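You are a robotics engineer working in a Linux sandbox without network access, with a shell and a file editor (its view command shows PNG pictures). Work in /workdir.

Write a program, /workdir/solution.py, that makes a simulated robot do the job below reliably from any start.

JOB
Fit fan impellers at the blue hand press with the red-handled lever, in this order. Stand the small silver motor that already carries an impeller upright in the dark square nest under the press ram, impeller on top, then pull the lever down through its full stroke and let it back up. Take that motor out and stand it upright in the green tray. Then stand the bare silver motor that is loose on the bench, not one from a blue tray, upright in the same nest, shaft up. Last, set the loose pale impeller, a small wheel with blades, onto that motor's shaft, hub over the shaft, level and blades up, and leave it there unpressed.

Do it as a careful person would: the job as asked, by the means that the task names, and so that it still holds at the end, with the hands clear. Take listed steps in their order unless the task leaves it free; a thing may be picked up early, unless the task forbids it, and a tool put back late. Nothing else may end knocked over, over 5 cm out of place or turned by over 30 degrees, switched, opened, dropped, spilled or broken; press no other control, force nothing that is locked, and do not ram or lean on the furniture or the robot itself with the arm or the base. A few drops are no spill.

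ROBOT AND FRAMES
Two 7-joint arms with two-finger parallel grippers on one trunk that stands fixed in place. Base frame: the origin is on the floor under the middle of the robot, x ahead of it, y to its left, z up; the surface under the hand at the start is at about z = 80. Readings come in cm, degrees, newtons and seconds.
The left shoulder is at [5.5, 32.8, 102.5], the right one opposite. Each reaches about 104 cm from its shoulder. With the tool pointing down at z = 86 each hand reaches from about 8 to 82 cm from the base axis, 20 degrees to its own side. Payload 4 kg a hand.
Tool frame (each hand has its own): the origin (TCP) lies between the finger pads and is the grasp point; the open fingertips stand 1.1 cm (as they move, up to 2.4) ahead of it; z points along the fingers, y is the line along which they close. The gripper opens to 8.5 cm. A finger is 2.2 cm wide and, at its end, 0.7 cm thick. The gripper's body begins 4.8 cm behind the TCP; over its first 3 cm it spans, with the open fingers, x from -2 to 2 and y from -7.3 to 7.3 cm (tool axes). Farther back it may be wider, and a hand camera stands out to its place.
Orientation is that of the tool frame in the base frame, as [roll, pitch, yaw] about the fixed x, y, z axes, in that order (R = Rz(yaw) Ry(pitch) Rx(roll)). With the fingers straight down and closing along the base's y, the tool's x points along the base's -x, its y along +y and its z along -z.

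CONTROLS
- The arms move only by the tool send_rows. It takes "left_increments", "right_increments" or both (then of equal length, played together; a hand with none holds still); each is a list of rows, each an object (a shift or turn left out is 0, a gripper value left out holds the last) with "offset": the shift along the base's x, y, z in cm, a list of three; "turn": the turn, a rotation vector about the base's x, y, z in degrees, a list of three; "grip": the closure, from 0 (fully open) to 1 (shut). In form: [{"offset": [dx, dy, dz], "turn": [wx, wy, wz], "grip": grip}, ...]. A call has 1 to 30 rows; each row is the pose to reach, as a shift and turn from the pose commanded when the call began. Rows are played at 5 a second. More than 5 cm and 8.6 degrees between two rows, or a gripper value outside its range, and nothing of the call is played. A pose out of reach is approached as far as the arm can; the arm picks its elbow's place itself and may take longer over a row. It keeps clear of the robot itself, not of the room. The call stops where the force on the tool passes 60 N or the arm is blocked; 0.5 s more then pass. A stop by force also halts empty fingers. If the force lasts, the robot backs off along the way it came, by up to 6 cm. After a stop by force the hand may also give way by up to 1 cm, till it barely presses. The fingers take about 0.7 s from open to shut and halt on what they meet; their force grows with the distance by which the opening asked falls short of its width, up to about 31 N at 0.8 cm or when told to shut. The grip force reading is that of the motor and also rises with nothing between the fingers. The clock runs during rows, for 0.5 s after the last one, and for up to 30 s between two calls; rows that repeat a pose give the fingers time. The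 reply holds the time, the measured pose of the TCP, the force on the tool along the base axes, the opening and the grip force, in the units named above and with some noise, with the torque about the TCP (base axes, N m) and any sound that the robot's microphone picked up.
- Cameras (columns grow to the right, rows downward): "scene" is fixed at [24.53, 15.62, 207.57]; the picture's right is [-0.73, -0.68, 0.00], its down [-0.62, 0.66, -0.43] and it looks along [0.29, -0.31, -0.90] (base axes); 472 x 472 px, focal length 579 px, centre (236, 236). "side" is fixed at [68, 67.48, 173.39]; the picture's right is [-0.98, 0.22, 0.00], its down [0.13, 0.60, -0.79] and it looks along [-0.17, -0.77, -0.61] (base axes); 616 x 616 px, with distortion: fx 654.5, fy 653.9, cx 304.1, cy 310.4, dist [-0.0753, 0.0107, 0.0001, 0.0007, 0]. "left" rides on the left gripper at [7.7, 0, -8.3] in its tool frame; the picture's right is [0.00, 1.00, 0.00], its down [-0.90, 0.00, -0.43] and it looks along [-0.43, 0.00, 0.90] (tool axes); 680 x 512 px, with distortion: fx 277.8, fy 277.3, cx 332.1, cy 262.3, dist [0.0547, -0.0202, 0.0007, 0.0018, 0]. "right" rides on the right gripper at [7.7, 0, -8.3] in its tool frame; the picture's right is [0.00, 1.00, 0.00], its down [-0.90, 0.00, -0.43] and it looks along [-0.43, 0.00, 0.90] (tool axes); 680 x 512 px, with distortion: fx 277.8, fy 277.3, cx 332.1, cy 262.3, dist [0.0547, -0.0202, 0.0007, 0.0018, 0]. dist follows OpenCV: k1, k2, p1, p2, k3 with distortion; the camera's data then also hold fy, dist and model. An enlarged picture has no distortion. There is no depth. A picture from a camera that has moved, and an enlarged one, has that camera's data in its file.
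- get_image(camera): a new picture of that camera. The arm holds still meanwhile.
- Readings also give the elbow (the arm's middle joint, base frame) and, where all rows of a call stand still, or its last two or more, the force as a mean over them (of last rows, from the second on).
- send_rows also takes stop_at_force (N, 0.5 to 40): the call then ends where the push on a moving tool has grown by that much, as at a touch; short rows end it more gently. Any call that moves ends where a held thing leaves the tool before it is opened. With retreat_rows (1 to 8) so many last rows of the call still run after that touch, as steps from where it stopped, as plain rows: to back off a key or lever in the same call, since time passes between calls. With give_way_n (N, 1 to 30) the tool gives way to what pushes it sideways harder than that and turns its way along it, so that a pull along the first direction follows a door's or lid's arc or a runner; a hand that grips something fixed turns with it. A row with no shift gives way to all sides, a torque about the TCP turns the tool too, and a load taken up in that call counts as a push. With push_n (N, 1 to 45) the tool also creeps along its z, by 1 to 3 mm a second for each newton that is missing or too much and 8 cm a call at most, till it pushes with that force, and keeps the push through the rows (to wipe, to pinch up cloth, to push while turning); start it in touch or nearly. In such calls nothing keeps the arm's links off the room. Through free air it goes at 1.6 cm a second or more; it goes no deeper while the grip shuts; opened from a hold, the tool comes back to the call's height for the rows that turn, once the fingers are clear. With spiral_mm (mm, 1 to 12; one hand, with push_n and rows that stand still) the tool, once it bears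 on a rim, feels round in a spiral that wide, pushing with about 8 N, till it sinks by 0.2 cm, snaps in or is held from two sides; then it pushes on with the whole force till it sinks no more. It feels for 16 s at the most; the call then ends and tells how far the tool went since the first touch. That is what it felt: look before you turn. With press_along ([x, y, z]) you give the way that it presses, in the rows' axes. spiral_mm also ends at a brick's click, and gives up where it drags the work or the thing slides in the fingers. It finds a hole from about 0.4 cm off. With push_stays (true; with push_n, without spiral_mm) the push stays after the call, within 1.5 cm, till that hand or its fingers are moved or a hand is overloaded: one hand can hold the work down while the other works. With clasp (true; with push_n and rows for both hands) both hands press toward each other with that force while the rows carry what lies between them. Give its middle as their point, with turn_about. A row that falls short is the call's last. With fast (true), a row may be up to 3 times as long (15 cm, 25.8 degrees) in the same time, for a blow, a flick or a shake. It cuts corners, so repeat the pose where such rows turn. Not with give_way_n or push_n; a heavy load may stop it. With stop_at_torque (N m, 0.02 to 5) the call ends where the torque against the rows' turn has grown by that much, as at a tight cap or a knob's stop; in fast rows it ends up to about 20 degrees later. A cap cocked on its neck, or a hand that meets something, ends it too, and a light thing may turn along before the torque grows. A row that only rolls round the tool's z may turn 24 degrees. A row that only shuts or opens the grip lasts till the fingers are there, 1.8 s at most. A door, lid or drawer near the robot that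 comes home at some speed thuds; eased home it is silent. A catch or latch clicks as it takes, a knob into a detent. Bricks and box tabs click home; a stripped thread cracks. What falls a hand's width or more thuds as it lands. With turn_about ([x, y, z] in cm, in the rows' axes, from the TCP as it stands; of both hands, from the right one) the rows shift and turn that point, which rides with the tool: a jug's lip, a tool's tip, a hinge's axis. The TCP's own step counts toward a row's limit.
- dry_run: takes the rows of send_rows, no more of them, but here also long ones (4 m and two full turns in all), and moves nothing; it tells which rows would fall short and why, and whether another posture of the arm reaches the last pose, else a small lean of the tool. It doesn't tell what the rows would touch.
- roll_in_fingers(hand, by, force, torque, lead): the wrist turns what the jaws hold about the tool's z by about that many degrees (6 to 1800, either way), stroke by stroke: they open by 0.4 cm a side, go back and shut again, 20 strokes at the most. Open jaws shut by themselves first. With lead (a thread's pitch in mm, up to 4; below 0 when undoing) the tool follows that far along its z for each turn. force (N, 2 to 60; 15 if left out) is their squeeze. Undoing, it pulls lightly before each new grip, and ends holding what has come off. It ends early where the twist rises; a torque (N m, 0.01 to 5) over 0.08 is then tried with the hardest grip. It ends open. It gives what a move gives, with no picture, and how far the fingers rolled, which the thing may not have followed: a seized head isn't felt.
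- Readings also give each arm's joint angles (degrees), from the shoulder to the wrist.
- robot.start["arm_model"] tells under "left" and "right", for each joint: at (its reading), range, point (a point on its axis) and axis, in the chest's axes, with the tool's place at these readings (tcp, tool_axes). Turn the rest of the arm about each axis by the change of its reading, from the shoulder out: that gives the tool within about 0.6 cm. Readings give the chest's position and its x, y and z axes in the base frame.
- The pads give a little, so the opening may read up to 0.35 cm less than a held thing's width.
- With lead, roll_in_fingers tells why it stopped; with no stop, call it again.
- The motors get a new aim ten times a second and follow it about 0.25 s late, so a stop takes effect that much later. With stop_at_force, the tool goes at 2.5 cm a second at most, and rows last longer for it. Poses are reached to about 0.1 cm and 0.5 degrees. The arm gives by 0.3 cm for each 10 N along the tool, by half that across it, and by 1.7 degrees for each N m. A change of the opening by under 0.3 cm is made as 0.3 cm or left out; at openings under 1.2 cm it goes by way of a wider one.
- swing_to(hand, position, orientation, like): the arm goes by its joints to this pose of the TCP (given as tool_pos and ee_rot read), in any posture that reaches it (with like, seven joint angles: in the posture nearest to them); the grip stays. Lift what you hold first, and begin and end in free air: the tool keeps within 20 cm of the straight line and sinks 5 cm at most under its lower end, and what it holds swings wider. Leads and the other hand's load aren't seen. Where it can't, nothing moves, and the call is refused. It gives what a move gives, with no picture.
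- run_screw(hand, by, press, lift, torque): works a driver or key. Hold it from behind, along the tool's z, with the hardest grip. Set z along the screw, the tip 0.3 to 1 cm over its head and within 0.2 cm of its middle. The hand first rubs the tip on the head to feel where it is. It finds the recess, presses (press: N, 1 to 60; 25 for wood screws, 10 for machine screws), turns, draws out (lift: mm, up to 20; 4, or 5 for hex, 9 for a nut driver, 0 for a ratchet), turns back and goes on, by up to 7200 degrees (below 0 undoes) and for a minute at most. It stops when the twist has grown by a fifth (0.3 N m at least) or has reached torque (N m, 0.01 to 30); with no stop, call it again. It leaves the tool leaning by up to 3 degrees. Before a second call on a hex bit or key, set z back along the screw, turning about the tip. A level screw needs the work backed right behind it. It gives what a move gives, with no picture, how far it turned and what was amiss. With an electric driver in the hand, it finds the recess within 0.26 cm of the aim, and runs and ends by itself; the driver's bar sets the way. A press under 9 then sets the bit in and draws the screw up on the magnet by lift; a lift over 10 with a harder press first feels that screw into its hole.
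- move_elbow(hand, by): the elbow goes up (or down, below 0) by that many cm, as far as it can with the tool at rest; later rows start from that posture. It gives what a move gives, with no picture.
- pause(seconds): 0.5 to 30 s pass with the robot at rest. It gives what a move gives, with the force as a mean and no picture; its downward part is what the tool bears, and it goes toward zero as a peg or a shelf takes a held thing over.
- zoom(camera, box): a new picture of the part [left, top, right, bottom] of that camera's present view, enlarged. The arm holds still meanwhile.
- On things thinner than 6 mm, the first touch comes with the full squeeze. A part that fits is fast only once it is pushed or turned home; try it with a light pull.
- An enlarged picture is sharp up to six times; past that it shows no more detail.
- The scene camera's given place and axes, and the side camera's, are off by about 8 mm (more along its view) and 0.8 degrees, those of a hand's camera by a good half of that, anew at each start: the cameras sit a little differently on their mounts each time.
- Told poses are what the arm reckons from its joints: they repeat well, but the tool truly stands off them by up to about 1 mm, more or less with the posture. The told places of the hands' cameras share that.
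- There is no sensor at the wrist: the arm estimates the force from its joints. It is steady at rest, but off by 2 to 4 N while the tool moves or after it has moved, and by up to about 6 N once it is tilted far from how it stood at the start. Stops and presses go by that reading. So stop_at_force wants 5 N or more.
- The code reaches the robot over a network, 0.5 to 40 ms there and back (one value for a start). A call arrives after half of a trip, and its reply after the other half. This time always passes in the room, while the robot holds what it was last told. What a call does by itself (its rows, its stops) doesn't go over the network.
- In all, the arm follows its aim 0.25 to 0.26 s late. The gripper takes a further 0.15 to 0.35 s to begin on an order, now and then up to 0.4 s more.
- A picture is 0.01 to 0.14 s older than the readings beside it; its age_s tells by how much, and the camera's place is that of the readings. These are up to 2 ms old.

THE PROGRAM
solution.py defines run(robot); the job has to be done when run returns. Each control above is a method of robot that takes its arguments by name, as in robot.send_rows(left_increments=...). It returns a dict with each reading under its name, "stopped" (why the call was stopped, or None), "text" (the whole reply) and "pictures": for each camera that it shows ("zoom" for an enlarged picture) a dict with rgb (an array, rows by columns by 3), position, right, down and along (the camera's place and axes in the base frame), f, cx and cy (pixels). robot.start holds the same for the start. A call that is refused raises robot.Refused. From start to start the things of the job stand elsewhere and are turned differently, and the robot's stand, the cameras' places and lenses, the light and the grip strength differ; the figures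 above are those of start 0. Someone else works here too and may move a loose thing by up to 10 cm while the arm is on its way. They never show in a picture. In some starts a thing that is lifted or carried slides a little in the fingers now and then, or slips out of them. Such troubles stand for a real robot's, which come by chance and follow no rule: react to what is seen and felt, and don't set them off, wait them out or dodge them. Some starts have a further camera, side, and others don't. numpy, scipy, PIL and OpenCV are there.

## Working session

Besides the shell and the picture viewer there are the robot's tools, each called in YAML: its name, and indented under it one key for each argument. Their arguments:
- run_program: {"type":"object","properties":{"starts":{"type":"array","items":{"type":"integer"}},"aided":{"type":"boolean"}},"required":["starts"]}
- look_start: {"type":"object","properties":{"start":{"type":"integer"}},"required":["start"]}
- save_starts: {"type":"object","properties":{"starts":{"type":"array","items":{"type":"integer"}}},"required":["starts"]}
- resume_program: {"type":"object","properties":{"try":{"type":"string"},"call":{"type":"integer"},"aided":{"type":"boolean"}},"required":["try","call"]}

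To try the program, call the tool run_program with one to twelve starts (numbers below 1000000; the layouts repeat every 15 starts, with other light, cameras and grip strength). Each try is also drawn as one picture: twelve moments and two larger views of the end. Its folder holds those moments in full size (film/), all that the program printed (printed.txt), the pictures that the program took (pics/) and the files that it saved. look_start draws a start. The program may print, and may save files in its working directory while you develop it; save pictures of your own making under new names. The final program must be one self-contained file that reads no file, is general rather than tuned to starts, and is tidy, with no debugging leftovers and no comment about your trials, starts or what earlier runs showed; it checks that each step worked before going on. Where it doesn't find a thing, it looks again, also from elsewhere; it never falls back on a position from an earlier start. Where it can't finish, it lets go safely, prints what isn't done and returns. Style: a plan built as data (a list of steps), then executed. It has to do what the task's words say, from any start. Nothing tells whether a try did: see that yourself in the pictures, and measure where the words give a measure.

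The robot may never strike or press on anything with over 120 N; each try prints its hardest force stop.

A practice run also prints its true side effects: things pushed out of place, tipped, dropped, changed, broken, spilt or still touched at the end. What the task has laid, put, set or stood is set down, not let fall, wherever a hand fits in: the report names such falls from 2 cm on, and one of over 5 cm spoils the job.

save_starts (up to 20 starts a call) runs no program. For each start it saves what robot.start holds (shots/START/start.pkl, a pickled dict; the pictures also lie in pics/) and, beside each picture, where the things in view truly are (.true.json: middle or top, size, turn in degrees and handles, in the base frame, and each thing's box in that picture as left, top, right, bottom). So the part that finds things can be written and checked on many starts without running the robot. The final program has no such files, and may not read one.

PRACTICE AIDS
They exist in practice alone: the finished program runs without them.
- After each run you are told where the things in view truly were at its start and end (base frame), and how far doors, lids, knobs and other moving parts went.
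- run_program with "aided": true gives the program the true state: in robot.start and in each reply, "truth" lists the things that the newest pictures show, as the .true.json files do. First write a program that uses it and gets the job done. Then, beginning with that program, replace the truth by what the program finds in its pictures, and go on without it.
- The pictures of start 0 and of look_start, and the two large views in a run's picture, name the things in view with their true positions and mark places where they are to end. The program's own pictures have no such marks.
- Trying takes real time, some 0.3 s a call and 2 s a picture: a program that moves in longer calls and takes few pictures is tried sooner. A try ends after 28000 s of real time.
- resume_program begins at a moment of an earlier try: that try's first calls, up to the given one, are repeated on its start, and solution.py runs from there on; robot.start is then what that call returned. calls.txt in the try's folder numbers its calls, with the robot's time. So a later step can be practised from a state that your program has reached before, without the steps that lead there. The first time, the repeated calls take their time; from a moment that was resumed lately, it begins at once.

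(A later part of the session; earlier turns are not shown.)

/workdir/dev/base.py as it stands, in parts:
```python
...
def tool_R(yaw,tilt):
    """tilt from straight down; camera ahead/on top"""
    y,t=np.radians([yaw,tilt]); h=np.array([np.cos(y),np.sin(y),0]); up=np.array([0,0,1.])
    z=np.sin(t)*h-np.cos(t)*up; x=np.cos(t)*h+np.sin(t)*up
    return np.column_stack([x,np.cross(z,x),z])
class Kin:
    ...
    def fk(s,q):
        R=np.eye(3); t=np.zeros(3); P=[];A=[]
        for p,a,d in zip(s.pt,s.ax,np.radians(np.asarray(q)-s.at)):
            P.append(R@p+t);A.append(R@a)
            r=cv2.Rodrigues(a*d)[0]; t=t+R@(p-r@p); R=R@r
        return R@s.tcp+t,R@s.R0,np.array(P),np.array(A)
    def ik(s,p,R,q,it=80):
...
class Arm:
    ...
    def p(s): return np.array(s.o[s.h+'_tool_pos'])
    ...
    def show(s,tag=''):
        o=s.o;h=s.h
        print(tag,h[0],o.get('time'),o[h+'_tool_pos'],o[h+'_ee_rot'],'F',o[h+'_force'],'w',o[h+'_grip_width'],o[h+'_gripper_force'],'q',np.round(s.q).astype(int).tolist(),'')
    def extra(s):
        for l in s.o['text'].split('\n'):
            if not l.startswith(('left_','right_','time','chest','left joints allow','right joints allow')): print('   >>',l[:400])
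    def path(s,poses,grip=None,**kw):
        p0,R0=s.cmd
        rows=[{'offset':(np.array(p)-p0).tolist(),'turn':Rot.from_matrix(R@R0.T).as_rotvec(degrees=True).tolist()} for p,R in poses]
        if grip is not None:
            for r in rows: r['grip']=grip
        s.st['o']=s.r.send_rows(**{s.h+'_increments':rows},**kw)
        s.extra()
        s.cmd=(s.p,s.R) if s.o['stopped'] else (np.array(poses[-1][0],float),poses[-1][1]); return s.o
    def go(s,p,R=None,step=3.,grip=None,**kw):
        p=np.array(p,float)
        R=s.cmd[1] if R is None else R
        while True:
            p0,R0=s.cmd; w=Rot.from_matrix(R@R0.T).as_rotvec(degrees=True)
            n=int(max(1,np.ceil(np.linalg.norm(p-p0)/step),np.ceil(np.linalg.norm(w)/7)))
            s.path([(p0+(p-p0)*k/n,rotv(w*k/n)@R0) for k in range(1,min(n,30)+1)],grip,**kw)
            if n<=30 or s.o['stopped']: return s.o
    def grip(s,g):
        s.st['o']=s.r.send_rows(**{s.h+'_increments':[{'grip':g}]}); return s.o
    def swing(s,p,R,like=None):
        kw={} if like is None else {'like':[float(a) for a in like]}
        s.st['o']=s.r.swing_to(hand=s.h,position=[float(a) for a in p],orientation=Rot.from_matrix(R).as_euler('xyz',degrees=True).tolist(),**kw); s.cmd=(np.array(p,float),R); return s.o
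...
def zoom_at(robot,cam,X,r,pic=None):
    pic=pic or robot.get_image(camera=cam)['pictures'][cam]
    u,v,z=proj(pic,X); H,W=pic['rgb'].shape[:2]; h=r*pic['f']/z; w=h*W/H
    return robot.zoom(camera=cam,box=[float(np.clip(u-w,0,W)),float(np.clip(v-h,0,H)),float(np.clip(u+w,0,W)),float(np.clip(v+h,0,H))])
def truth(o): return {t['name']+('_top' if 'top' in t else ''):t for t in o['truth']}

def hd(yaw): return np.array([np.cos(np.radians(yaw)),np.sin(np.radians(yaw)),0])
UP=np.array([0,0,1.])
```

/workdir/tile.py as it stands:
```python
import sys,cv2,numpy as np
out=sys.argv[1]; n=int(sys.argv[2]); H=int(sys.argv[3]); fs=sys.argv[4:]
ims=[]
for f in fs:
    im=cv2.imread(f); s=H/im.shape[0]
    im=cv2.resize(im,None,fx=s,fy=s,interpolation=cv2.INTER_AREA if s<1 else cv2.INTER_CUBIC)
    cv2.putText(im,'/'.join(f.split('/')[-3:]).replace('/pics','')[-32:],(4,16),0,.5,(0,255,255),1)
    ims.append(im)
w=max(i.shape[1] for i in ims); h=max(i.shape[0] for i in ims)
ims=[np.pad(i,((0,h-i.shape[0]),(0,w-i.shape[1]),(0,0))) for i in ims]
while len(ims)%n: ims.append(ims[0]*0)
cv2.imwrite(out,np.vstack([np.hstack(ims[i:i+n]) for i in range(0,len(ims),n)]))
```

View /workdir/v/t.png

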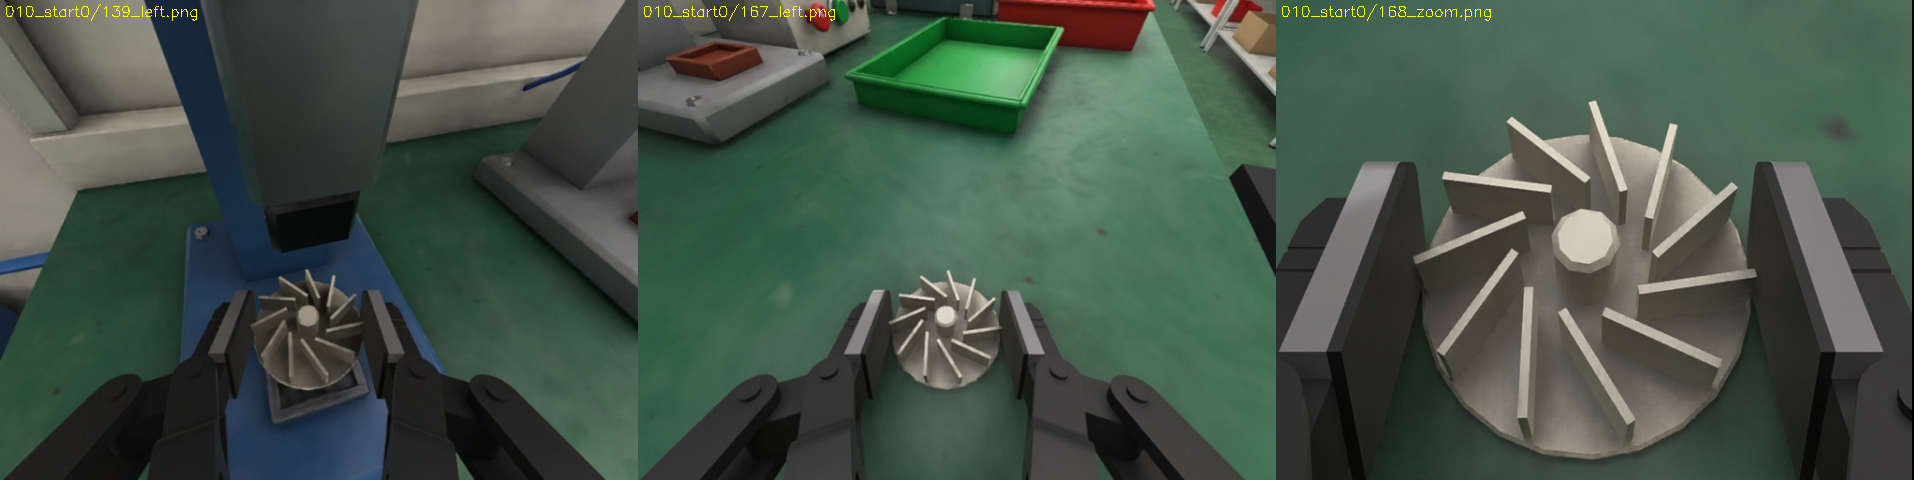

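```bash
cd /workdir; cat > dev/e5.py <<'E'
def run(robot):
    o=robot.pause(seconds=.5); st={'o':o}
    L=Arm(robot,'left',st)
    def tr(n='unchecked impeller'):
        return truth(robot.get_image(camera='left')).get(n,{})
    yaw=-70
    for tilt,off,h,gr in [(65,1.2,2.15,1),(65,1.2,2.15,.42),(65,.6,2.0,1),(65,0,1.95,1),(65,.6,2.0,.42),(65,1.2,1.95,1),(55,.6,2.2,1),(30,0,2.4,1),(0,0,2.2,1)]:
        C=np.array(tr()['centre']); C[2]=80
        R=tool_R(yaw,tilt); g=-off*hd(yaw)+h*UP
        L.go(C+g+4*UP,R,grip=.15); L.go(C+g,step=1.); L.grip(gr); w=L.o['left_grip_width']; a=tr(); f=L.o['left_force']; gf=L.o['left_gripper_force']
        L.go(C+g+2*UP,step=.5); b=tr(); w2=L.o['left_grip_width']; st['o']=robot.pause(seconds=3); c=tr(); 
        print(tilt,off,h,gr,'z',L.p[2],'w',w,gf,f,w2,L.o['left_grip_width'],[(x.get('centre'),x.get('tilt')) for x in (a,b,c)])
        if L.o['left_grip_width']<4: L.grip(.15)
        L.go(C+g,step=1); L.grip(.15); L.go(C+g+4*UP)
E
cat dev/base.py dev/e5.py > solution.py
```

```text
(no output)
```

resume_program:
  try: "010_start0"
  call: 136
  aided: true

```text
start 0: the program ran to its end; ended at 288 s after 109 calls; force stops 0; side effects: none; picture: runs/011_start0/film.png
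truly, at the start (base frame, cm): motor with loose impeller middle [56.9, 0.5, 82.6], turned 3.0 degrees; arbor press nest top [68.0, 3.0, 83.8], turned -90.0 degrees; arbor press lever middle [74.5, -3.0, 116.3], turned to -0.0 degrees (shut 0.0, open 100.0); passed tray top [49.2, -45.5, 80.4], turned -92.0 degrees; untested small motor middle [47.2, -18.0, 82.6], turned 145.0 degrees; unchecked impeller middle [40.6, -13.8, 80.8], turned 82.0 degrees; motor tester ram middle [70.0, -30.0, 103.9], slid to 0.0 (shut 0.0, open 8.5); passed tray middle [49.2, -45.5, 81.5], turned -92.0 degrees; motor tester power switch middle [67.5, -42.7, 84.8], turned to 0.0 degrees (shut 0.0, open 70.0); arbor press ram middle [68.0, 3.0, 106.5], slid to -0.0 (shut 0.0, open 6.0); motor tester start button middle [68.1, -48.0, 84.5], slid to -0.0 (shut 0.0, open 0.4)
truly, at the end (base frame, cm): motor with loose impeller middle [48.4, -46.4, 83.0], turned -38.0 degrees; arbor press nest top [68.0, 3.0, 83.8], turned -90.0 degrees; arbor press lever middle [74.5, -3.0, 116.3], turned to -0.0 degrees (shut 0.0, open 100.0); passed tray top [49.2, -45.5, 80.4], turned -92.0 degrees; untested small motor middle [46.4, -19.7, 82.6], turned 161.0 degrees; unchecked impeller middle [40.1, -14.1, 80.8], turned 81.0 degrees; motor bench tools drawer middle [42.0, -23.0, 69.0], slid to 0.0 (shut 0.0, open 35.2); passed tray middle [49.2, -45.5, 81.5], turned -92.0 degrees; impeller middle [48.4, -46.4, 85.4], slid to 0.5 (shut 0.0, open 0.5); motor tester ram middle [70.0, -30.0, 103.9], slid to 0.0 (shut 0.0, open 8.5); arbor press ram middle [68.0, 3.0, 106.5], slid to 0.0 (shut 0.0, open 6.0); motor reject tray middle [40.0, -68.3, 82.5], turned 0.0 degrees; motor tester power switch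 middle [67.5, -42.7, 84.8], turned to 0.0 degrees (shut 0.0, open 70.0); motor tester start button middle [68.1, -48.0, 84.5], slid to -0.0 (shut 0.0, open 0.4); impeller balancer power switch middle [51.5, -76.0, 84.0], turned to 0.0 degrees (shut 0.0, open 70.0)
truly, parts that move: arbor press lever turns from 0 (shut) to 100 (open) degrees: -0 at the start, -0 to -0 on the way, -0 at the end; motor tester ram slides from 0 (shut) to 85 (open) mm: 0 at the start, 0 to 0 on the way, 0 at the end; motor tester power switch turns from 0 (shut) to 70 (open) degrees: 0 at the start, 0 to 0 on the way, 0 at the end; arbor press ram slides from 0 (shut) to 60 (open) mm: -0 at the start, -0 to -0 on the way, 0 at the end; motor tester start button slides from 0 (shut) to 4 (open) mm: -0 at the start, -0 to -0 on the way, -0 at the end; impeller slides from 0 (shut) to 5 (open) mm: 5 at the start, 5 to 5 on the way, 5 at the end; impeller balancer power switch turns from 0 (shut) to 70 (open) degrees: 0 at the start, 0 to 0 on the way, 0 at the end; motor bench tools drawer slides from 0 (shut) to 352 (open) mm: 0 at the start, 0 to 0 on the way, 0 at the end
65 1.2 2.15 1 z 84.1 w 5.19 30.9 [1.5, 0.0, 0.2] 5.19 5.19 [([40.5, -13.9, 80.8], 0), ([40.5, -13.9, 82.8], 0), ([40.5, -13.9, 82.8], 0)]
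65 1.2 2.15 0.42 z 84.09 w 5.19 17.2 [0.7, 0.8, 0.1] 5.19 5.19 [([40.5, -13.9, 80.8], 0), ([40.6, -13.9, 82.8], 0), ([40.5, -13.9, 82.8], 0)]
65 0.6 2.0 1 z 83.97 w 5.17 30.6 [1.4, 0.4, 1.2] 5.17 5.17 [([40.5, -13.9, 80.8], 0), ([40.5, -13.9, 82.8], 0), ([40.5, -13.9, 82.8], 0)]
65 0 1.95 1 z 83.92 w 5.17 30.9 [1.4, 0.6, 0.6] 5.17 5.17 [([40.4, -13.9, 80.8], 0), ([40.4, -14.0, 82.8], 0), ([40.5, -13.9, 82.8], 0)]
65 0.6 2.0 0.42 z 83.96 w 5.17 18.3 [1.2, 0.9, 0.5] 5.17 5.17 [([40.4, -14.0, 80.8], 0), ([40.4, -14.0, 82.8], 0), ([40.4, -14.0, 82.8], 0)]
65 1.2 1.95 1 z 83.92 w 5.19 31.0 [1.1, 1.3, -0.2] 5.19 5.19 [([40.4, -14.0, 80.8], 0), ([40.3, -14.0, 82.8], 0), ([40.3, -14.0, 82.8], 0)]
55 0.6 2.2 1 z 84.16 w 5.19 31.1 [0.6, 0.3, 0.0] 5.19 5.19 [([40.3, -14.0, 80.8], 0), ([40.3, -14.0, 82.8], 0), ([40.3, -14.0, 82.7], 0)]
30 0 2.4 1 z 84.36 w 5.19 31.0 [-0.7, 0.8, 0.2] 5.19 5.19 [([40.3, -14.0, 80.8], 0), ([40.2, -14.1, 82.8], 0), ([40.2, -14.1, 82.8], 0)]
0 0 2.2 1 z 84.18 w 5.19 31.0 [-0.2, 0.2, 0.0] 5.19 5.19 [([40.1, -14.1, 80.8], 0), ([40.2, -14.1, 82.8], 0), ([40.2, -14.1, 82.8], 0)]
```

```bash
cd /workdir; cat > dev/e5.py <<'E'
def run(robot):
    o=robot.pause(seconds=.5); st={'o':o}
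    L=Arm(robot,'left',st)
    def tr(n='unchecked impeller'):
        return truth(robot.get_image(camera='left')).get(n,{})
    yaw=-70
    for tilt,off,h,gr in [(65,1.2,2.15,1),(65,1.2,2.15,1),(65,.5,2.0,1),(65,.5,2.0,1),(65,1.2,2.3,1),(65,1.5,2.15,1),(65,1.2,2.5,1),(65,.5,2.0,1)]:
        C=np.array(tr()['centre']); C[2]=80
        R=tool_R(yaw,tilt); g=-off*hd(yaw)+h*UP
        L.go(C+g+4*UP,R,grip=.15); L.go(C+g,step=1.); L.grip(gr); w=L.o['left_grip_width']; a=tr(); f=L.o['left_force']; gf=L.o['left_gripper_force']
        L.go(C+g+12*UP); b=tr(); w2=L.o['left_grip_width']; L.go(C+g+3*UP+[10,5,0]); L.go(C+g+3*UP); c=tr(); 
        print(tilt,off,h,gr,'z',L.p[2],'w',w,gf,f,w2,L.o['left_grip_width'],[(x.get('centre'),x.get('tilt')) for x in (a,b,c)])
        if L.o['left_grip_width']<4: L.grip(.15); continue
        L.go(C+g,step=1); L.grip(.15); L.go(C+g+4*UP)
E
cat dev/base.py dev/e5.py > solution.py
```

```text
(no output)
```

resume_program:
  try: "010_start0"
  call: 136
  aided: true

```text
start 0: the program ran to its end; ended at 268 s after 101 calls; force stops 0; side effects: none; picture: runs/012_start0/film.png
truly, at the start (base frame, cm): motor with loose impeller middle [56.9, 0.5, 82.6], turned 3.0 degrees; arbor press nest top [68.0, 3.0, 83.8], turned -90.0 degrees; arbor press lever middle [74.5, -3.0, 116.3], turned to -0.0 degrees (shut 0.0, open 100.0); passed tray top [49.2, -45.5, 80.4], turned -92.0 degrees; untested small motor middle [47.2, -18.0, 82.6], turned 145.0 degrees; unchecked impeller middle [40.6, -13.8, 80.8], turned 82.0 degrees; motor tester ram middle [70.0, -30.0, 103.9], slid to 0.0 (shut 0.0, open 8.5); passed tray middle [49.2, -45.5, 81.5], turned -92.0 degrees; motor tester power switch middle [67.5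, -42.7, 84.8], turned to 0.0 degrees (shut 0.0, open 70.0); arbor press ram middle [68.0, 3.0, 106.5], slid to -0.0 (shut 0.0, open 6.0); motor tester start button middle [68.1, -48.0, 84.5], slid to -0.0 (shut 0.0, open 0.4)
truly, at the end (base frame, cm): motor with loose impeller middle [48.4, -46.4, 83.0], turned -38.0 degrees; arbor press nest top [68.0, 3.0, 83.8], turned -90.0 degrees; arbor press lever middle [74.5, -3.0, 116.3], turned to -0.0 degrees (shut 0.0, open 100.0); passed tray top [49.2, -45.5, 80.4], turned -92.0 degrees; untested small motor middle [46.4, -19.7, 82.6], turned 161.0 degrees; unchecked impeller middle [46.9, -10.8, 80.8], turned 93.0 degrees; motor bench tools drawer middle [42.0, -23.0, 69.0], slid to 0.0 (shut 0.0, open 35.2); arbor press ram middle [68.0, 3.0, 106.5], slid to 0.0 (shut 0.0, open 6.0); motor tester ram middle [70.0, -30.0, 103.9], slid to 0.0 (shut 0.0, open 8.5); passed tray middle [49.2, -45.5, 81.5], turned -92.0 degrees; impeller middle [48.4, -46.4, 85.4], slid to 0.5 (shut 0.0, open 0.5); motor tester power switch middle [67.5, -42.7, 84.8], turned to 0.0 degrees (shut 0.0, open 70.0); motor reject tray middle [40.0, -68.3, 82.5], turned 0.0 degrees; motor tester start button middle [68.1, -48.0, 84.5], slid to -0.0 (shut 0.0, open 0.4); impeller balancer power switch middle [51.5, -76.0, 84.0], turned to 0.0 degrees (shut 0.0, open 70.0)
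truly, parts that move: arbor press lever turns from 0 (shut) to 100 (open) degrees: -0 at the start, -0 to -0 on the way, -0 at the end; motor tester ram slides from 0 (shut) to 85 (open) mm: 0 at the start, 0 to 0 on the way, 0 at the end; motor tester power switch turns from 0 (shut) to 70 (open) degrees: 0 at the start, 0 to 0 on the way, 0 at the end; arbor press ram slides from 0 (shut) to 60 (open) mm: -0 at the start, -0 to -0 on the way, 0 at the end; motor tester start button slides from 0 (shut) to 4 (open) mm: -0 at the start, -0 to -0 on the way, -0 at the end; motor bench tools drawer slides from 0 (shut) to 352 (open) mm: 0 at the start, 0 to 0 on the way, 0 at the end; impeller slides from 0 (shut) to 5 (open) mm: 5 at the start, 5 to 5 on the way, 5 at the end; impeller balancer power switch turns from 0 (shut) to 70 (open) degrees: 0 at the start, 0 to 0 on the way, 0 at the end
65 1.2 2.15 1 z 85.12 w 5.19 30.9 [1.5, 0.0, 0.2] 5.19 5.19 [([40.5, -13.9, 80.8], 0), ([40.5, -13.8, 92.8], 0), ([40.5, -13.8, 83.8], 0)]
65 1.2 2.15 1 z 85.14 w 5.17 31.1 [1.2, -0.1, 1.0] 5.17 5.17 [([40.5, -13.8, 80.8], 0), ([40.6, -13.8, 92.9], 0), ([40.6, -13.8, 83.8], 0)]
65 0.5 2.0 1 z 84.99 w 5.17 30.0 [1.4, 0.6, -0.3] 5.17 5.17 [([40.5, -13.9, 80.8], 0), ([40.5, -13.8, 92.9], 0), ([40.5, -13.8, 83.8], 0)]
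   >> heard: thud
   >> stopped in row 4 (left hand): the held thing left the tool; the commanded pose is now the measured one
65 0.5 2.0 1 z 85.02 w 5.17 30.1 [2.0, 0.6, 1.4] 0.48 0.0 [([40.5, -13.9, 80.8], 0), ([40.2, -14.0, 80.8], 0), ([40.2, -14.0, 80.8], 0)]
   >> stopped in row 5 (left hand): the held thing left the tool; the commanded pose is now the measured one
65 1.2 2.3 1 z 85.29 w 5.19 30.8 [0.9, 1.2, -0.3] 5.19 0.0 [([40.3, -14.0, 80.8], 0), ([40.2, -14.0, 92.8], 0), ([46.9, -10.8, 80.8], 0)]
65 1.5 2.15 1 z 85.16 w 5.08 31.3 [1.6, 0.1, 0.1] 5.08 5.08 [([46.9, -10.8, 80.8], 0), ([46.8, -10.8, 92.8], 0), ([46.9, -10.7, 83.8], 0)]
65 1.2 2.5 1 z 85.48 w 5.08 30.5 [0.9, 0.9, 0.9] 5.08 5.08 [([46.9, -10.8, 80.8], 0), ([46.9, -10.8, 92.8], 0), ([46.9, -10.8, 83.8], 0)]
65 0.5 2.0 1 z 85.02 w 5.04 30.7 [1.0, 0.3, 0.0] 5.04 5.04 [([46.9, -10.8, 80.8], 0), ([47.0, -10.8, 92.8], 0), ([46.9, -10.8, 83.8], 0)]
```

```bash
cd /workdir; cat > dev/e6.py <<'E'
def run(robot):
    st={'o':robot.start}; T=truth(robot.start)
    L,Rr=Arm(robot,'left',st),Arm(robot,'right',st)
    KL,KR=Kin(robot.start,'left'),Kin(robot.start,'right')
    def tr(n='unchecked impeller'):
        return truth(robot.get_image(camera='left')).get(n,{})
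    Rr.go([30,-58,118],tool_R(135,0))
    p,R=np.array([48,0,105.]),tool_R(-35,65)
    q=KL.ik(p,R,[44,30,2,106,-47,-56,13]); q0=L.q
    for k in range(1,5):
        qq=q0+(q-q0)*k/4; a,b,_,_=KL.fk(qq); L.swing(a,b,qq)
    N=np.array(T['arbor press nest_top']['top']); B=np.array(T['untested small motor']['centre']); B[2]=80
    yaw=-40; R=tool_R(yaw,65); g=-1.0*hd(yaw)+2.8*UP
    L.go(B+g+8*UP,R,grip=.35); L.go(B+g,step=1.5); L.grip(1); L.show('grip'); L.go(B+g+5*UP,step=1)
    yaw=-15; R=tool_R(yaw,65); g=-1.0*hd(yaw)+2.8*UP
    L.go(N+g+1.2*UP,R,step=1); L.go(N+g-.3*UP,step=.15,stop_at_force=5); L.grip(.4); L.go(N+g-12*hd(yaw)+4*UP); print(tr('untested small motor'))
    C=np.array(T['unchecked impeller']['centre']); C[2]=80; yaw=-60; R=tool_R(yaw,65); g=-.6*hd(yaw)+2.05*UP
    L.go(C+g+8*UP,R,grip=.15); L.go(C+g,step=1.5); L.grip(1); L.show('grip'); L.go(C+g+3*UP,step=1)
    yaw=-15; R=tool_R(yaw,65); g=-.6*hd(yaw)+2.05*UP
    L.go(N+g-12*hd(yaw)+0*UP,R,step=1.5); L.go(N+g-6*hd(yaw)+5.8*UP,step=1); L.show(); print(tr())
    zoom_at(robot,'left',N+5*UP-3*hd(yaw),6)
    L.go(N+g+5.8*UP,step=1); L.show(); print(tr()); zoom_at(robot,'side',N+5*UP,5)
    for dx,dy in [(0,0),(.1,0),(.2,0),(.3,0),(.5,0),(0,.15),(0,-.15),(-.15,0),(0,0)]:
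        d=np.array([dx,dy,0])
        L.go(N+g+5.8*UP+d,step=.5); L.go(N+g+3.8*UP+d,step=.1,stop_at_force=5)
        T=truth(robot.get_image(camera='left')); print(dx,dy,np.round(L.p-N-g,2),L.o['left_force'],[(T[k]['centre'],T[k]['tilt']) for k in('unchecked impeller','untested small motor') if k in T])
        if dx==dy==0: zoom_at(robot,'side',N+5*UP,5)
        last=L.p; L.go(N+g+5.8*UP+d,step=.5)
    L.go(last,step=.2); L.grip(.2); L.go(N+g-8*hd(yaw)+6*UP,step=1); st['o']=robot.pause(seconds=2); print(tr()); zoom_at(robot,'left',N+5*UP,5); zoom_at(robot,'side',N+5*UP,5)
E
cat dev/base.py dev/e6.py > solution.py
```

```text
(no output)
```

run_program:
  starts: [1]
  aided: true

```text
start 1: the program ran to its end; ended at 110 s after 76 calls; force stops 1, the hardest at 72 N; side effects: rotor tipped; picture: runs/013_start1/film.png
truly, at the start (base frame, cm): motor with loose impeller middle [65.6, 19.3, 82.6], turned 137.0 degrees; arbor press nest top [68.0, 8.0, 83.8], turned -90.0 degrees; arbor press lever middle [74.5, 2.0, 116.3], turned to -0.0 degrees (shut 0.0, open 100.0); passed tray top [37.9, -22.1, 80.4], turned 90.0 degrees; untested small motor middle [51.5, 6.1, 82.6], turned 90.0 degrees; unchecked impeller middle [39.9, -3.9, 80.8], turned -77.0 degrees; passed tray middle [37.9, -22.1, 81.5], turned 90.0 degrees; motor reject tray middle [40.0, -48.1, 82.5], turned 0.0 degrees; motor tester ram middle [70.0, -25.0, 103.9], slid to 0.0 (shut 0.0, open 8.5); arbor press ram middle [68.0, 8.0, 106.5], slid to -0.0 (shut 0.0, open 6.0); motor tester power switch middle [67.5, -37.7, 84.8], turned to 0.0 degrees (shut 0.0, open 70.0); impeller middle [65.6, 19.3, 85.5], slid to 0.0 (shut 0.0, open 0.5); motor tester start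 button middle [68.1, -43.0, 84.5], slid to -0.0 (shut 0.0, open 0.4)
truly, at the end (base frame, cm): motor with loose impeller middle [68.0, 22.7, 82.0], turned 140.0 degrees; arbor press nest top [68.0, 8.0, 83.8], turned -90.0 degrees; arbor press lever middle [74.5, 2.0, 116.3], turned to -0.0 degrees (shut 0.0, open 100.0); passed tray top [37.9, -22.1, 80.4], turned 90.0 degrees; untested small motor middle [67.9, 7.9, 86.4], turned 114.0 degrees; unchecked impeller middle [39.9, -3.9, 80.8], turned -77.0 degrees; arbor press ram middle [68.0, 8.0, 106.5], slid to 0.0 (shut 0.0, open 6.0); impeller middle [69.6, 24.9, 82.6], slid to 0.0 (shut 0.0, open 0.5); motor tester ram middle [70.0, -25.0, 103.9], slid to 0.0 (shut 0.0, open 8.5); motor reject tray middle [40.0, -48.1, 82.5], turned 0.0 degrees; motor bench tools drawer middle [42.0, -18.0, 69.0], slid to 0.0 (shut 0.0, open 35.2); passed tray middle [37.9, -22.1, 81.5], turned 90.0 degrees; to check tray middle [38.0, -73.1, 81.5], turned -90.0 degrees; impeller balancer power switch middle [51.5, -71.0, 84.0], turned to 0.0 degrees (shut 0.0, open 70.0)
truly, parts that move: arbor press lever turns from 0 (shut) to 100 (open) degrees: -0 at the start, -0 to -0 on the way, -0 at the end; motor tester ram slides from 0 (shut) to 85 (open) mm: 0 at the start, 0 to 0 on the way, 0 at the end; arbor press ram slides from 0 (shut) to 60 (open) mm: -0 at the start, -0 to -0 on the way, 0 at the end; motor tester power switch turns from 0 (shut) to 70 (open) degrees: 0 at the start, 0 to 0 on the way, 0 at the end; impeller slides from 0 (shut) to 5 (open) mm: 0 at the start, 0 to 0 on the way, 0 at the end; motor tester start button slides from 0 (shut) to 4 (open) mm: -0 at the start, -0 to -0 on the way, -0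 at the end; impeller balancer power switch turns from 0 (shut) to 70 (open) degrees: 0 at the start, 0 to 0 on the way, 0 at the end; motor bench tools drawer slides from 0 (shut) to 352 (open) mm: 0 at the start, 0 to 0 on the way, 0 at the end
ardest at 72 N
   >> stopped in row 17 (left hand): the force on the tool changed by as much as was asked; the commanded pose now lies on the row's line, as far along as the tool got
0.3 0 [0.28 0.05 4.59] [-1.0, -0.9, -1.2] [([39.9, -3.9, 80.8], 0), ([68.0, 8.0, 86.5], 0)]
   >> stops so far: 1, the hardest at 72 N
   >> stops so far: 1, the hardest at 72 N
   >> stops so far: 1, the hardest at 72 N
   >> stopped in row 18 (left hand): the force on the tool changed by as much as was asked; the commanded pose now lies on the row's line, as far along as the tool got
0.5 0 [0.48 0.   4.48] [-1.5, -0.6, -1.4] [([39.9, -3.9, 80.8], 0), ([68.0, 8.0, 86.5], 0)]
   >> stops so far: 1, the hardest at 72 N
   >> stops so far: 1, the hardest at 72 N
   >> stops so far: 1, the hardest at 72 N
   >> stopped in row 17 (left hand): the force on the tool changed by as much as was asked; the commanded pose now lies on the row's line, as far along as the tool got
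0 0.15 [-0.    0.11  4.66] [-1.1, -0.1, -2.2] [([39.9, -3.9, 80.8], 0), ([68.0, 8.0, 86.5], 0)]
   >> stops so far: 1, the hardest at 72 N
   >> stops so far: 1, the hardest at 72 N
   >> stops so far: 1, the hardest at 72 N
   >> stopped in row 15 (left hand): the force on the tool changed by as much as was asked; the commanded pose now lies on the row's line, as far along as the tool got
0 -0.15 [-0.05 -0.13  4.69] [-0.4, -1.2, -1.2] [([39.9, -3.9, 80.8], 0), ([68.0, 8.0, 86.5], 0)]
   >> stops so far: 1, the hardest at 72 N
   >> stops so far: 1, the hardest at 72 N
   >> stops so far: 1, the hardest at 72 N
   >> stopped in row 17 (left hand): the force on the tool changed by as much as was asked; the commanded pose now lies on the row's line, as far along as the tool got
-0.15 0 [-0.08  0.01  4.67] [-1.5, -0.4, -1.8] [([39.9, -3.9, 80.8], 0), ([67.9, 7.9, 86.5], 0)]
   >> stops so far: 1, the hardest at 72 N
   >> stops so far: 1, the hardest at 72 N
   >> stops so far: 1, the hardest at 72 N
   >> stopped in row 16 (left hand): the force on the tool changed by as much as was asked; the commanded pose now lies on the row's line, as far along as the tool got
0 0 [0.03 0.02 4.65] [-0.3, -0.4, -2.3] [([39.9, -3.9, 80.8], 0), ([67.9, 7.9, 86.5], 0)]
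   >> stops so far: 1, the hardest at 72 N
   >> stops so far: 1, the hardest at 72 N
   >> stops so far: 1, the hardest at 72 N
{'name': 'unchecked impeller', 'centre': [39.9, -3.9, 80.8], 'size': [5.2, 5.2, 1.6], 'yaw': -77.0, 'tilt': 0, 'foot_top_z': [80.0, 81.5]}
```

```bash
cd /workdir; sed -i "s/'left joints allow','right joints allow'/'left joints allow','right joints allow','stops so far'/" dev/base.py; grep -v "stops so far" runs/013_start1/printed.txt | head -9 | cut -c1-330; head -18 runs/013_start1/calls.txt | tr '\n' ';'; ls runs/013_start1/film; python3 tile.py v/t.png 4 330 $(ls runs/013_start1/film/* | head -4)
```

```text
grip l 18.2 [50.73, 6.77, 82.77] [-179.6, -65.0, -40.3] F [-2.4, -1.0, -1.5] w 2.69 24.8 q [17, 57, -3, 143, 18, -83, 9] 
   >> stopped in row 10 (left hand): the force on the tool changed by as much as was asked; the commanded pose now lies on the row's line, as far along as the tool got
{'name': 'untested small motor', 'centre': [68.0, 8.0, 86.4], 'size': [2.8, 2.8, 5.3], 'yaw': 115.0, 'tilt': 0, 'foot_top_z': [83.8, 89.1]}
   >> left hand out of reach, approached as far as the arm can: row 4 (row 4: joint 4 at its end (1 is at the shoulder); short by 2.8 cm and 6.0 degrees)
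grip l 36.7 [49.7, 5.74, 82.34] [179.8, -64.7, -31.6] F [-2.5, -1.0, -2.0] w 0.0 18.2 q [-14, 98, -72, 143, -7, -96, 82] 
 l 43.6 [71.69, 18.75, 92.05] [-179.8, -64.8, 12.8] F [-1.3, -1.1, -3.1] w 0.0 18.1 q [-12, 73, -74, 107, -41, -93, 66] 
{'name': 'unchecked impeller', 'centre': [39.9, -3.9, 80.8], 'size': [5.2, 5.2, 1.6], 'yaw': -77.0, 'tilt': 0, 'foot_top_z': [80.0, 81.5]}
   >> stopped in row 7 (left hand): the force on the tool passed its limit at 72 N (the readings are from after the stop); the commanded pose is now the measured one
 l 45.8 [75.23, 16.48, 92.13] [163.7, -69.5, 21.7] F [-1.3, -1.7, -3.4] w 0.55 0.1 q [-14, 75, -71, 106, -29, -85, 62] 
1 2.4 s send_rows;2 5.0 s swing_to;3 7.7 s swing_to;4 10.4 s swing_to;5 13.5 s swing_to;6 15.2 s send_rows;7 16.9 s send_rows;8 18.2 s send_rows;9 19.7 s send_rows;10 23.6 s send_rows;11 26.4 s send_rows;12 27.7 s send_rows;13 29.2 s send_rows;14 29.2 s get_image;15 33.5 s send_rows;16 35.2 s send_rows;17 36.7 s send_rows;18 37.8 s send_rows;00_0s.png
01_13s.png
02_20s.png
03_34s.png
04_51s.png
05_56s.png
06_67s.png
07_73s.png
08_85s.png
09_96s.png
10_101s.png
11_110s.png
```

View /workdir/v/t.png

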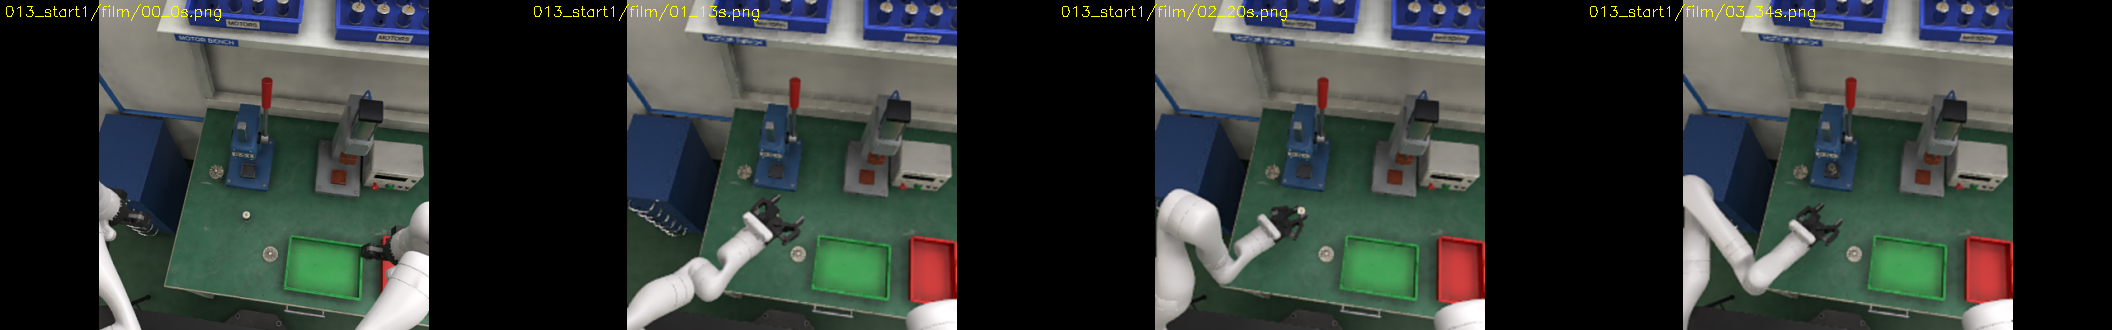

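```bash
cd /workdir; python3 - <<'E'
s=open('dev/base.py').read()
s=s.replace("        s.extra()\n","        s.extra()\n        if 'out of reach' in s.o['text']: s.show(); raise RuntimeError('short')\n")
s=s.replace("print('   >>',l[:400])","print('   >>',l[:90])")
open('dev/base.py','w').write(s)
s=open('dev/e6.py').read()
s=s.replace("yaw=-60; R=tool_R(yaw,65); g=-.6*hd(yaw)+2.05*UP\n","yaw=-85; R=tool_R(yaw,65); g=-.6*hd(yaw)+2.05*UP\n    L.go([52,-3,92],R)\n")
s=s.replace("    L.go(N+g-12*hd(yaw)+0*UP,R,step=1.5)","    L.go([52,-3,85],step=1.5)\n    L.go(N+g-10*hd(yaw)+0*UP,R,step=1.5)")
open('dev/e6.py','w').write(s)
E
cat dev/base.py dev/e6.py > solution.py
```

```text
(no output)
```

run_program:
  starts: [1]
  aided: true

```text
start 1: the program ran to its end; ended at 88 s after 78 calls; force stops 0; side effects: none; picture: runs/014_start1/film.png
truly, at the start (base frame, cm): motor with loose impeller middle [65.6, 19.3, 82.6], turned 137.0 degrees; arbor press nest top [68.0, 8.0, 83.8], turned -90.0 degrees; arbor press lever middle [74.5, 2.0, 116.3], turned to -0.0 degrees (shut 0.0, open 100.0); passed tray top [37.9, -22.1, 80.4], turned 90.0 degrees; untested small motor middle [51.5, 6.1, 82.6], turned 90.0 degrees; unchecked impeller middle [39.9, -3.9, 80.8], turned -77.0 degrees; passed tray middle [37.9, -22.1, 81.5], turned 90.0 degrees; motor reject tray middle [40.0, -48.1, 82.5], turned 0.0 degrees; motor tester ram middle [70.0, -25.0, 103.9], slid to 0.0 (shut 0.0, open 8.5); arbor press ram middle [68.0, 8.0, 106.5], slid to -0.0 (shut 0.0, open 6.0); motor tester power switch middle [67.5, -37.7, 84.8], turned to 0.0 degrees (shut 0.0, open 70.0); impeller middle [65.6, 19.3, 85.5], slid to 0.0 (shut 0.0, open 0.5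); motor tester start button middle [68.1, -43.0, 84.5], slid to -0.0 (shut 0.0, open 0.4)
truly, at the end (base frame, cm): motor with loose impeller middle [65.6, 19.3, 82.6], turned 137.0 degrees; arbor press nest top [68.0, 8.0, 83.8], turned -90.0 degrees; arbor press lever middle [74.5, 2.0, 116.3], turned to -0.0 degrees (shut 0.0, open 100.0); passed tray top [37.9, -22.1, 80.4], turned 90.0 degrees; untested small motor middle [68.0, 8.0, 86.4], turned 115.0 degrees; unchecked impeller middle [67.9, 8.0, 89.9], turned -7.0 degrees; impeller middle [65.6, 19.3, 85.5], slid to 0.0 (shut 0.0, open 0.5); arbor press ram middle [68.0, 8.0, 106.5], slid to -0.0 (shut 0.0, open 6.0); motor tester ram middle [70.0, -25.0, 103.9], slid to 0.0 (shut 0.0, open 8.5); motor reject tray middle [40.0, -48.1, 82.5], turned 0.0 degrees; motor bench tools drawer middle [42.0, -18.0, 69.0], slid to 0.0 (shut 0.0, open 35.2); passed tray middle [37.9, -22.1, 81.5], turned 90.0 degrees; to check tray middle [38.0, -73.1, 81.5], turned -90.0 degrees; impeller balancer power switch middle [51.5, -71.0, 84.0], turned to 0.0 degrees (shut 0.0, open 70.0)
truly, parts that move: arbor press lever turns from 0 (shut) to 100 (open) degrees: -0 at the start, -0 to -0 on the way, -0 at the end; motor tester ram slides from 0 (shut) to 85 (open) mm: 0 at the start, 0 to 0 on the way, 0 at the end; arbor press ram slides from 0 (shut) to 60 (open) mm: -0 at the start, -0 to -0 on the way, -0 at the end; motor tester power switch turns from 0 (shut) to 70 (open) degrees: 0 at the start, 0 to 0 on the way, 0 at the end; impeller slides from 0 (shut) to 5 (open) mm: 0 at the start, 0 to 0 on the way, 0 at the end; motor tester start button slides from 0 (shut) to 4 (open) mm: -0 at the start, -0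 to -0 on the way, -0 at the end; impeller balancer power switch turns from 0 (shut) to 70 (open) degrees: 0 at the start, 0 to 0 on the way, 0 at the end; motor bench tools drawer slides from 0 (shut) to 352 (open) mm: 0 at the start, 0 to 0 on the way, 0 at the end
z': [83.8, 89.1]}
grip l 36.6 [39.76, -3.32, 82.08] [-179.6, -64.8, -85.2] F [-2.5, -0.9, -0.4] w 5.13 24.7 q [6, 56, -12, 129, 68, -57, 8] 
 l 44.8 [61.59, 9.78, 91.7] [-179.8, -65.0, -15.0] F [-1.7, 1.0, -2.4] w 5.13 24.9 q [21, 39, -11, 129, -20, -55, 12] 
{'name': 'unchecked impeller', 'centre': [62.2, 9.6, 90.4], 'size': [5.2, 5.2, 1.6], 'yaw': -7.0, 'tilt': 0, 'foot_top_z': [89.6, 91.1]}
 l 46.7 [67.4, 8.22, 91.61] [-179.7, -64.9, -15.0] F [-1.0, -0.1, -1.3] w 5.13 24.1 q [20, 42, -9, 118, -19, -47, 14] 
{'name': 'unchecked impeller', 'centre': [68.0, 8.0, 90.3], 'size': [5.2, 5.2, 1.6], 'yaw': -7.0, 'tilt': 0, 'foot_top_z': [89.5, 91.1]}
   >> stopped in row 10 (left hand): the force on the tool changed by as much as was asked; the 
0 0 [-0.01  0.    5.36] [-1.6, -0.5, -2.5] [([68.0, 8.0, 89.9], 0), ([68.0, 8.0, 86.4], 0)]
   >> stopped in row 10 (left hand): the force on the tool changed by as much as was asked; the 
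0.1 0 [ 0.1  -0.01  5.36] [-3.3, 0.6, -2.0] [([68.1, 8.0, 89.9], 0), ([68.0, 8.0, 86.4], 0)]
   >> stopped in row 9 (left hand): the force on the tool changed by as much as was asked; the c
0.2 0 [0.21 0.01 5.39] [-2.2, 0.1, -1.6] [([68.2, 8.0, 89.9], 0), ([68.0, 8.0, 86.4], 0)]
   >> stopped in row 10 (left hand): the force on the tool changed by as much as was asked; the 
0.3 0 [ 0.34 -0.03  5.35] [-3.9, -0.7, -1.2] [([68.3, 8.0, 89.9], 0), ([68.0, 8.0, 86.4], 0)]
   >> stopped in row 9 (left hand): the force on the tool changed by as much as was asked; the c
0.5 0 [0.48 0.05 5.36] [-0.2, 0.0, -1.2] [([68.5, 8.1, 89.9], 0), ([68.0, 8.0, 86.4], 0)]
   >> stopped in row 8 (left hand): the force on the tool changed by as much as was asked; the c
0 0.15 [-0.03  0.13  5.36] [-1.2, -1.3, -1.4] [([68.0, 8.1, 89.9], 0), ([68.0, 8.0, 86.4], 0)]
   >> stopped in row 10 (left hand): the force on the tool changed by as much as was asked; the 
0 -0.15 [-0.01 -0.16  5.36] [-2.0, -0.9, -0.9] [([68.0, 7.8, 89.9], 0), ([68.0, 8.0, 86.4], 0)]
   >> stopped in row 10 (left hand): the force on the tool changed by as much as was asked; the 
-0.15 0 [-0.1   0.04  5.36] [-1.5, 0.4, -1.2] [([67.9, 8.0, 89.9], 0), ([68.0, 8.0, 86.4], 0)]
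   >> stopped in row 9 (left hand): the force on the tool changed by as much as was asked; the c
0 0 [-0.06 -0.01  5.36] [-1.1, -1.1, -1.9] [([67.9, 8.0, 89.9], 0), ([68.0, 8.0, 86.4], 0)]
{'name': 'unchecked impeller', 'centre': [67.9, 8.0, 89.9], 'size': [5.2, 5.2, 1.6], 'yaw': -7.0, 'tilt': 0, 'foot_top_z': [89.1, 90.7]}
```

```bash
cd /workdir; sed -n 24,34p runs/014_start1/calls.txt | tr '\n' ';'; cat > dev/e7.py <<'E'
def run(robot):
    st={'o':robot.pause(seconds=.5)}
    L=Arm(robot,'left',st); L.show()
    def tr():
        T=truth(robot.get_image(camera='left')); return [(T[k]['centre'],T[k]['tilt']) for k in('unchecked impeller','untested small motor') if k in T]
    N=np.array([68,8,83.8]); yaw=-15; R=tool_R(yaw,65); g=-.6*hd(yaw)+2.05*UP
    for dx in [0,.08,.13,.18,.25,.32,.4,.5,.7]:
        d=np.array([dx,0,0])
        L.go(N+g+5.8*UP+d,R,step=.5); L.go(N+g+4.8*UP+d,step=.1,stop_at_force=5); a=tr(); p=L.p
        L.grip(.25); st['o']=robot.pause(seconds=5); b=tr(); print(dx,np.round(p-N-g,2),a,b)
        if dx==0: zoom_at(robot,'side',N+5*UP,5); zoom_at(robot,'left',N+5*UP,4)
        if b[0][1]>3: zoom_at(robot,'side',N+5*UP,6); break
        L.grip(1)
E
cat dev/base.py dev/e7.py > solution.py
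```

```text
24 44.8 s get_image;25 44.8 s zoom;26 46.7 s send_rows;27 46.7 s get_image;28 46.7 s get_image;29 46.7 s zoom;30 47.5 s send_rows;31 50.0 s send_rows;32 50.0 s get_image;33 50.1 s get_image;34 50.1 s zoom;
```

resume_program:
  try: "014_start1"
  call: 30
  aided: true

```text
start 1: the program ran to its end; ended at 81 s after 27 calls; force stops 0; side effects: none; picture: runs/015_start1/film.png
truly, at the start (base frame, cm): motor with loose impeller middle [65.6, 19.3, 82.6], turned 137.0 degrees; arbor press nest top [68.0, 8.0, 83.8], turned -90.0 degrees; arbor press lever middle [74.5, 2.0, 116.3], turned to -0.0 degrees (shut 0.0, open 100.0); passed tray top [37.9, -22.1, 80.4], turned 90.0 degrees; untested small motor middle [51.5, 6.1, 82.6], turned 90.0 degrees; unchecked impeller middle [39.9, -3.9, 80.8], turned -77.0 degrees; passed tray middle [37.9, -22.1, 81.5], turned 90.0 degrees; motor reject tray middle [40.0, -48.1, 82.5], turned 0.0 degrees; motor tester ram middle [70.0, -25.0, 103.9], slid to 0.0 (shut 0.0, open 8.5); arbor press ram middle [68.0, 8.0, 106.5], slid to -0.0 (shut 0.0, open 6.0); motor tester power switch middle [67.5, -37.7, 84.8], turned to 0.0 degrees (shut 0.0, open 70.0); impeller middle [65.6, 19.3, 85.5], slid to 0.0 (shut 0.0, open 0.5); motor tester start button middle [68.1, -43.0, 84.5], slid to -0.0 (shut 0.0, open 0.4)
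truly, at the end (base frame, cm): motor with loose impeller middle [65.6, 19.3, 82.6], turned 137.0 degrees; arbor press nest top [68.0, 8.0, 83.8], turned -90.0 degrees; arbor press lever middle [74.5, 2.0, 116.3], turned to -0.0 degrees (shut 0.0, open 100.0); passed tray top [37.9, -22.1, 80.4], turned 90.0 degrees; untested small motor middle [68.0, 8.0, 86.4], turned 115.0 degrees; unchecked impeller middle [72.2, 12.3, 84.5], turned 18.0 degrees; impeller middle [65.6, 19.3, 85.5], slid to 0.0 (shut 0.0, open 0.5); arbor press ram middle [68.0, 8.0, 106.5], slid to -0.0 (shut 0.0, open 6.0); motor tester ram middle [70.0, -25.0, 103.9], slid to 0.0 (shut 0.0, open 8.5); motor reject tray middle [40.0, -48.1, 82.5], turned 0.0 degrees; to check tray middle [38.0, -73.1, 81.5], turned -90.0 degrees; impeller balancer power switch middle [51.5, -71.0, 84.0], turned to 0.0 degrees (shut 0.0, open 70.0); motor bench tools drawer middle [42.0, -18.0, 69.0], slid to 0.0 (shut 0.0, open 35.2); passed tray middle [37.9, -22.1, 81.5], turned 90.0 degrees
truly, parts that move: arbor press lever turns from 0 (shut) to 100 (open) degrees: -0 at the start, -0 to -0 on the way, -0 at the end; motor tester ram slides from 0 (shut) to 85 (open) mm: 0 at the start, 0 to 0 on the way, 0 at the end; arbor press ram slides from 0 (shut) to 60 (open) mm: -0 at the start, -0 to -0 on the way, -0 at the end; motor tester power switch turns from 0 (shut) to 70 (open) degrees: 0 at the start, 0 to 0 on the way, 0 at the end; impeller slides from 0 (shut) to 5 (open) mm: 0 at the start, 0 to 0 on the way, 0 at the end; motor tester start button slides from 0 (shut) to 4 (open) mm: -0 at the start, -0 to -0 on the way, -0 at the end; impeller balancer power switch turns from 0 (shut) to 70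 (open) degrees: 0 at the start, 0 to 0 on the way, 0 at the end; motor bench tools drawer slides from 0 (shut) to 352 (open) mm: 0 at the start, 0 to 0 on the way, 0 at the end
 l 48.5 [67.36, 8.18, 91.62] [-179.8, -64.9, -15.0] F [-1.1, -0.1, -1.5] w 5.13 25.3 q [20, 42, -9, 118, -19, -47, 14] 
   >> stopped in row 10 (left hand): the force on the tool changed by as much as was asked; the 
0 [0.06 0.01 5.34] [([68.1, 8.0, 89.9], 0), ([68.0, 8.0, 86.4], 0)] [([68.1, 8.0, 89.9], 0), ([68.0, 8.0, 86.4], 0)]
   >> stopped in row 9 (left hand): the force on the tool changed by as much as was asked; the c
0.08 [ 0.04 -0.05  5.41] [([68.1, 7.9, 89.9], 0), ([68.0, 8.0, 86.4], 0)] [([68.1, 7.9, 89.9], 0), ([68.0, 8.0, 86.4], 0)]
   >> stopped in row 8 (left hand): the force on the tool changed by as much as was asked; the c
0.13 [0.17 0.04 5.43] [([68.3, 8.0, 89.9], 0), ([68.0, 8.0, 86.4], 0)] [([72.2, 12.3, 84.5], 18), ([68.0, 8.0, 86.4], 0)]
```

```bash
cd /workdir; cat > dev/e8.py <<'E'
def run(robot):
    st={'o':robot.start}; T=truth(robot.start)
    L,Rr=Arm(robot,'left',st),Arm(robot,'right',st)
    KL,KR=Kin(robot.start,'left'),Kin(robot.start,'right')
    def tr(n):
        t=truth(robot.get_image(camera='left')).get(n,{}); return t.get('centre'),t.get('tilt')
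    Rr.go([30,-58,118],tool_R(135,0))
    p,R=np.array([48,0,105.]),tool_R(-35,65)
    q=KL.ik(p,R,[44,30,2,106,-47,-56,13]); q0=L.q
    for k in range(1,5):
        qq=q0+(q-q0)*k/4; a,b,_,_=KL.fk(qq); L.swing(a,b,qq)
    for name,yaw in [('motor with loose impeller',-35),('untested small motor',-65)]:
      c=T[name]['centre']
      for k in range(8):
        B=np.array(c); B[2]=80
        R=tool_R(yaw,70); g=-1.1*hd(yaw)+2.75*UP
        L.go(B+g+10*UP-5*hd(yaw),R,grip=.35); L.go(B+g-5*hd(yaw)+.3*UP); L.go(B+g,step=1.5); L.grip(1); a=tr(name)
        log=[a]
        for d in ([0,0,6],[-2,-8,6],[0,0,6],[0,0,1]):
            L.go(B+g+d); log.append(tr(name))
            if L.o['left_grip_width']<1: break
        print(name[:8],L.o['time'],L.o['left_grip_width'],log)
        if L.o['left_grip_width']>1: L.go(B+g-.5*UP,step=.15,stop_at_force=5)
        L.grip(.35); L.go(L.p-6*hd(yaw)+1*UP); L.go(L.p+8*UP); c,t=tr(name)
        if c is None or t>3: print('down',c,t); zoom_at(robot,'left',c,6); break
E
cat dev/base.py dev/e8.py > solution.py; sed -i "s/print('   >>',l\[:90\])/(print('   >>',l[:70]) if 'as much as' not in l else 0)/" solution.py dev/base.py
```

```text
(no output)
```

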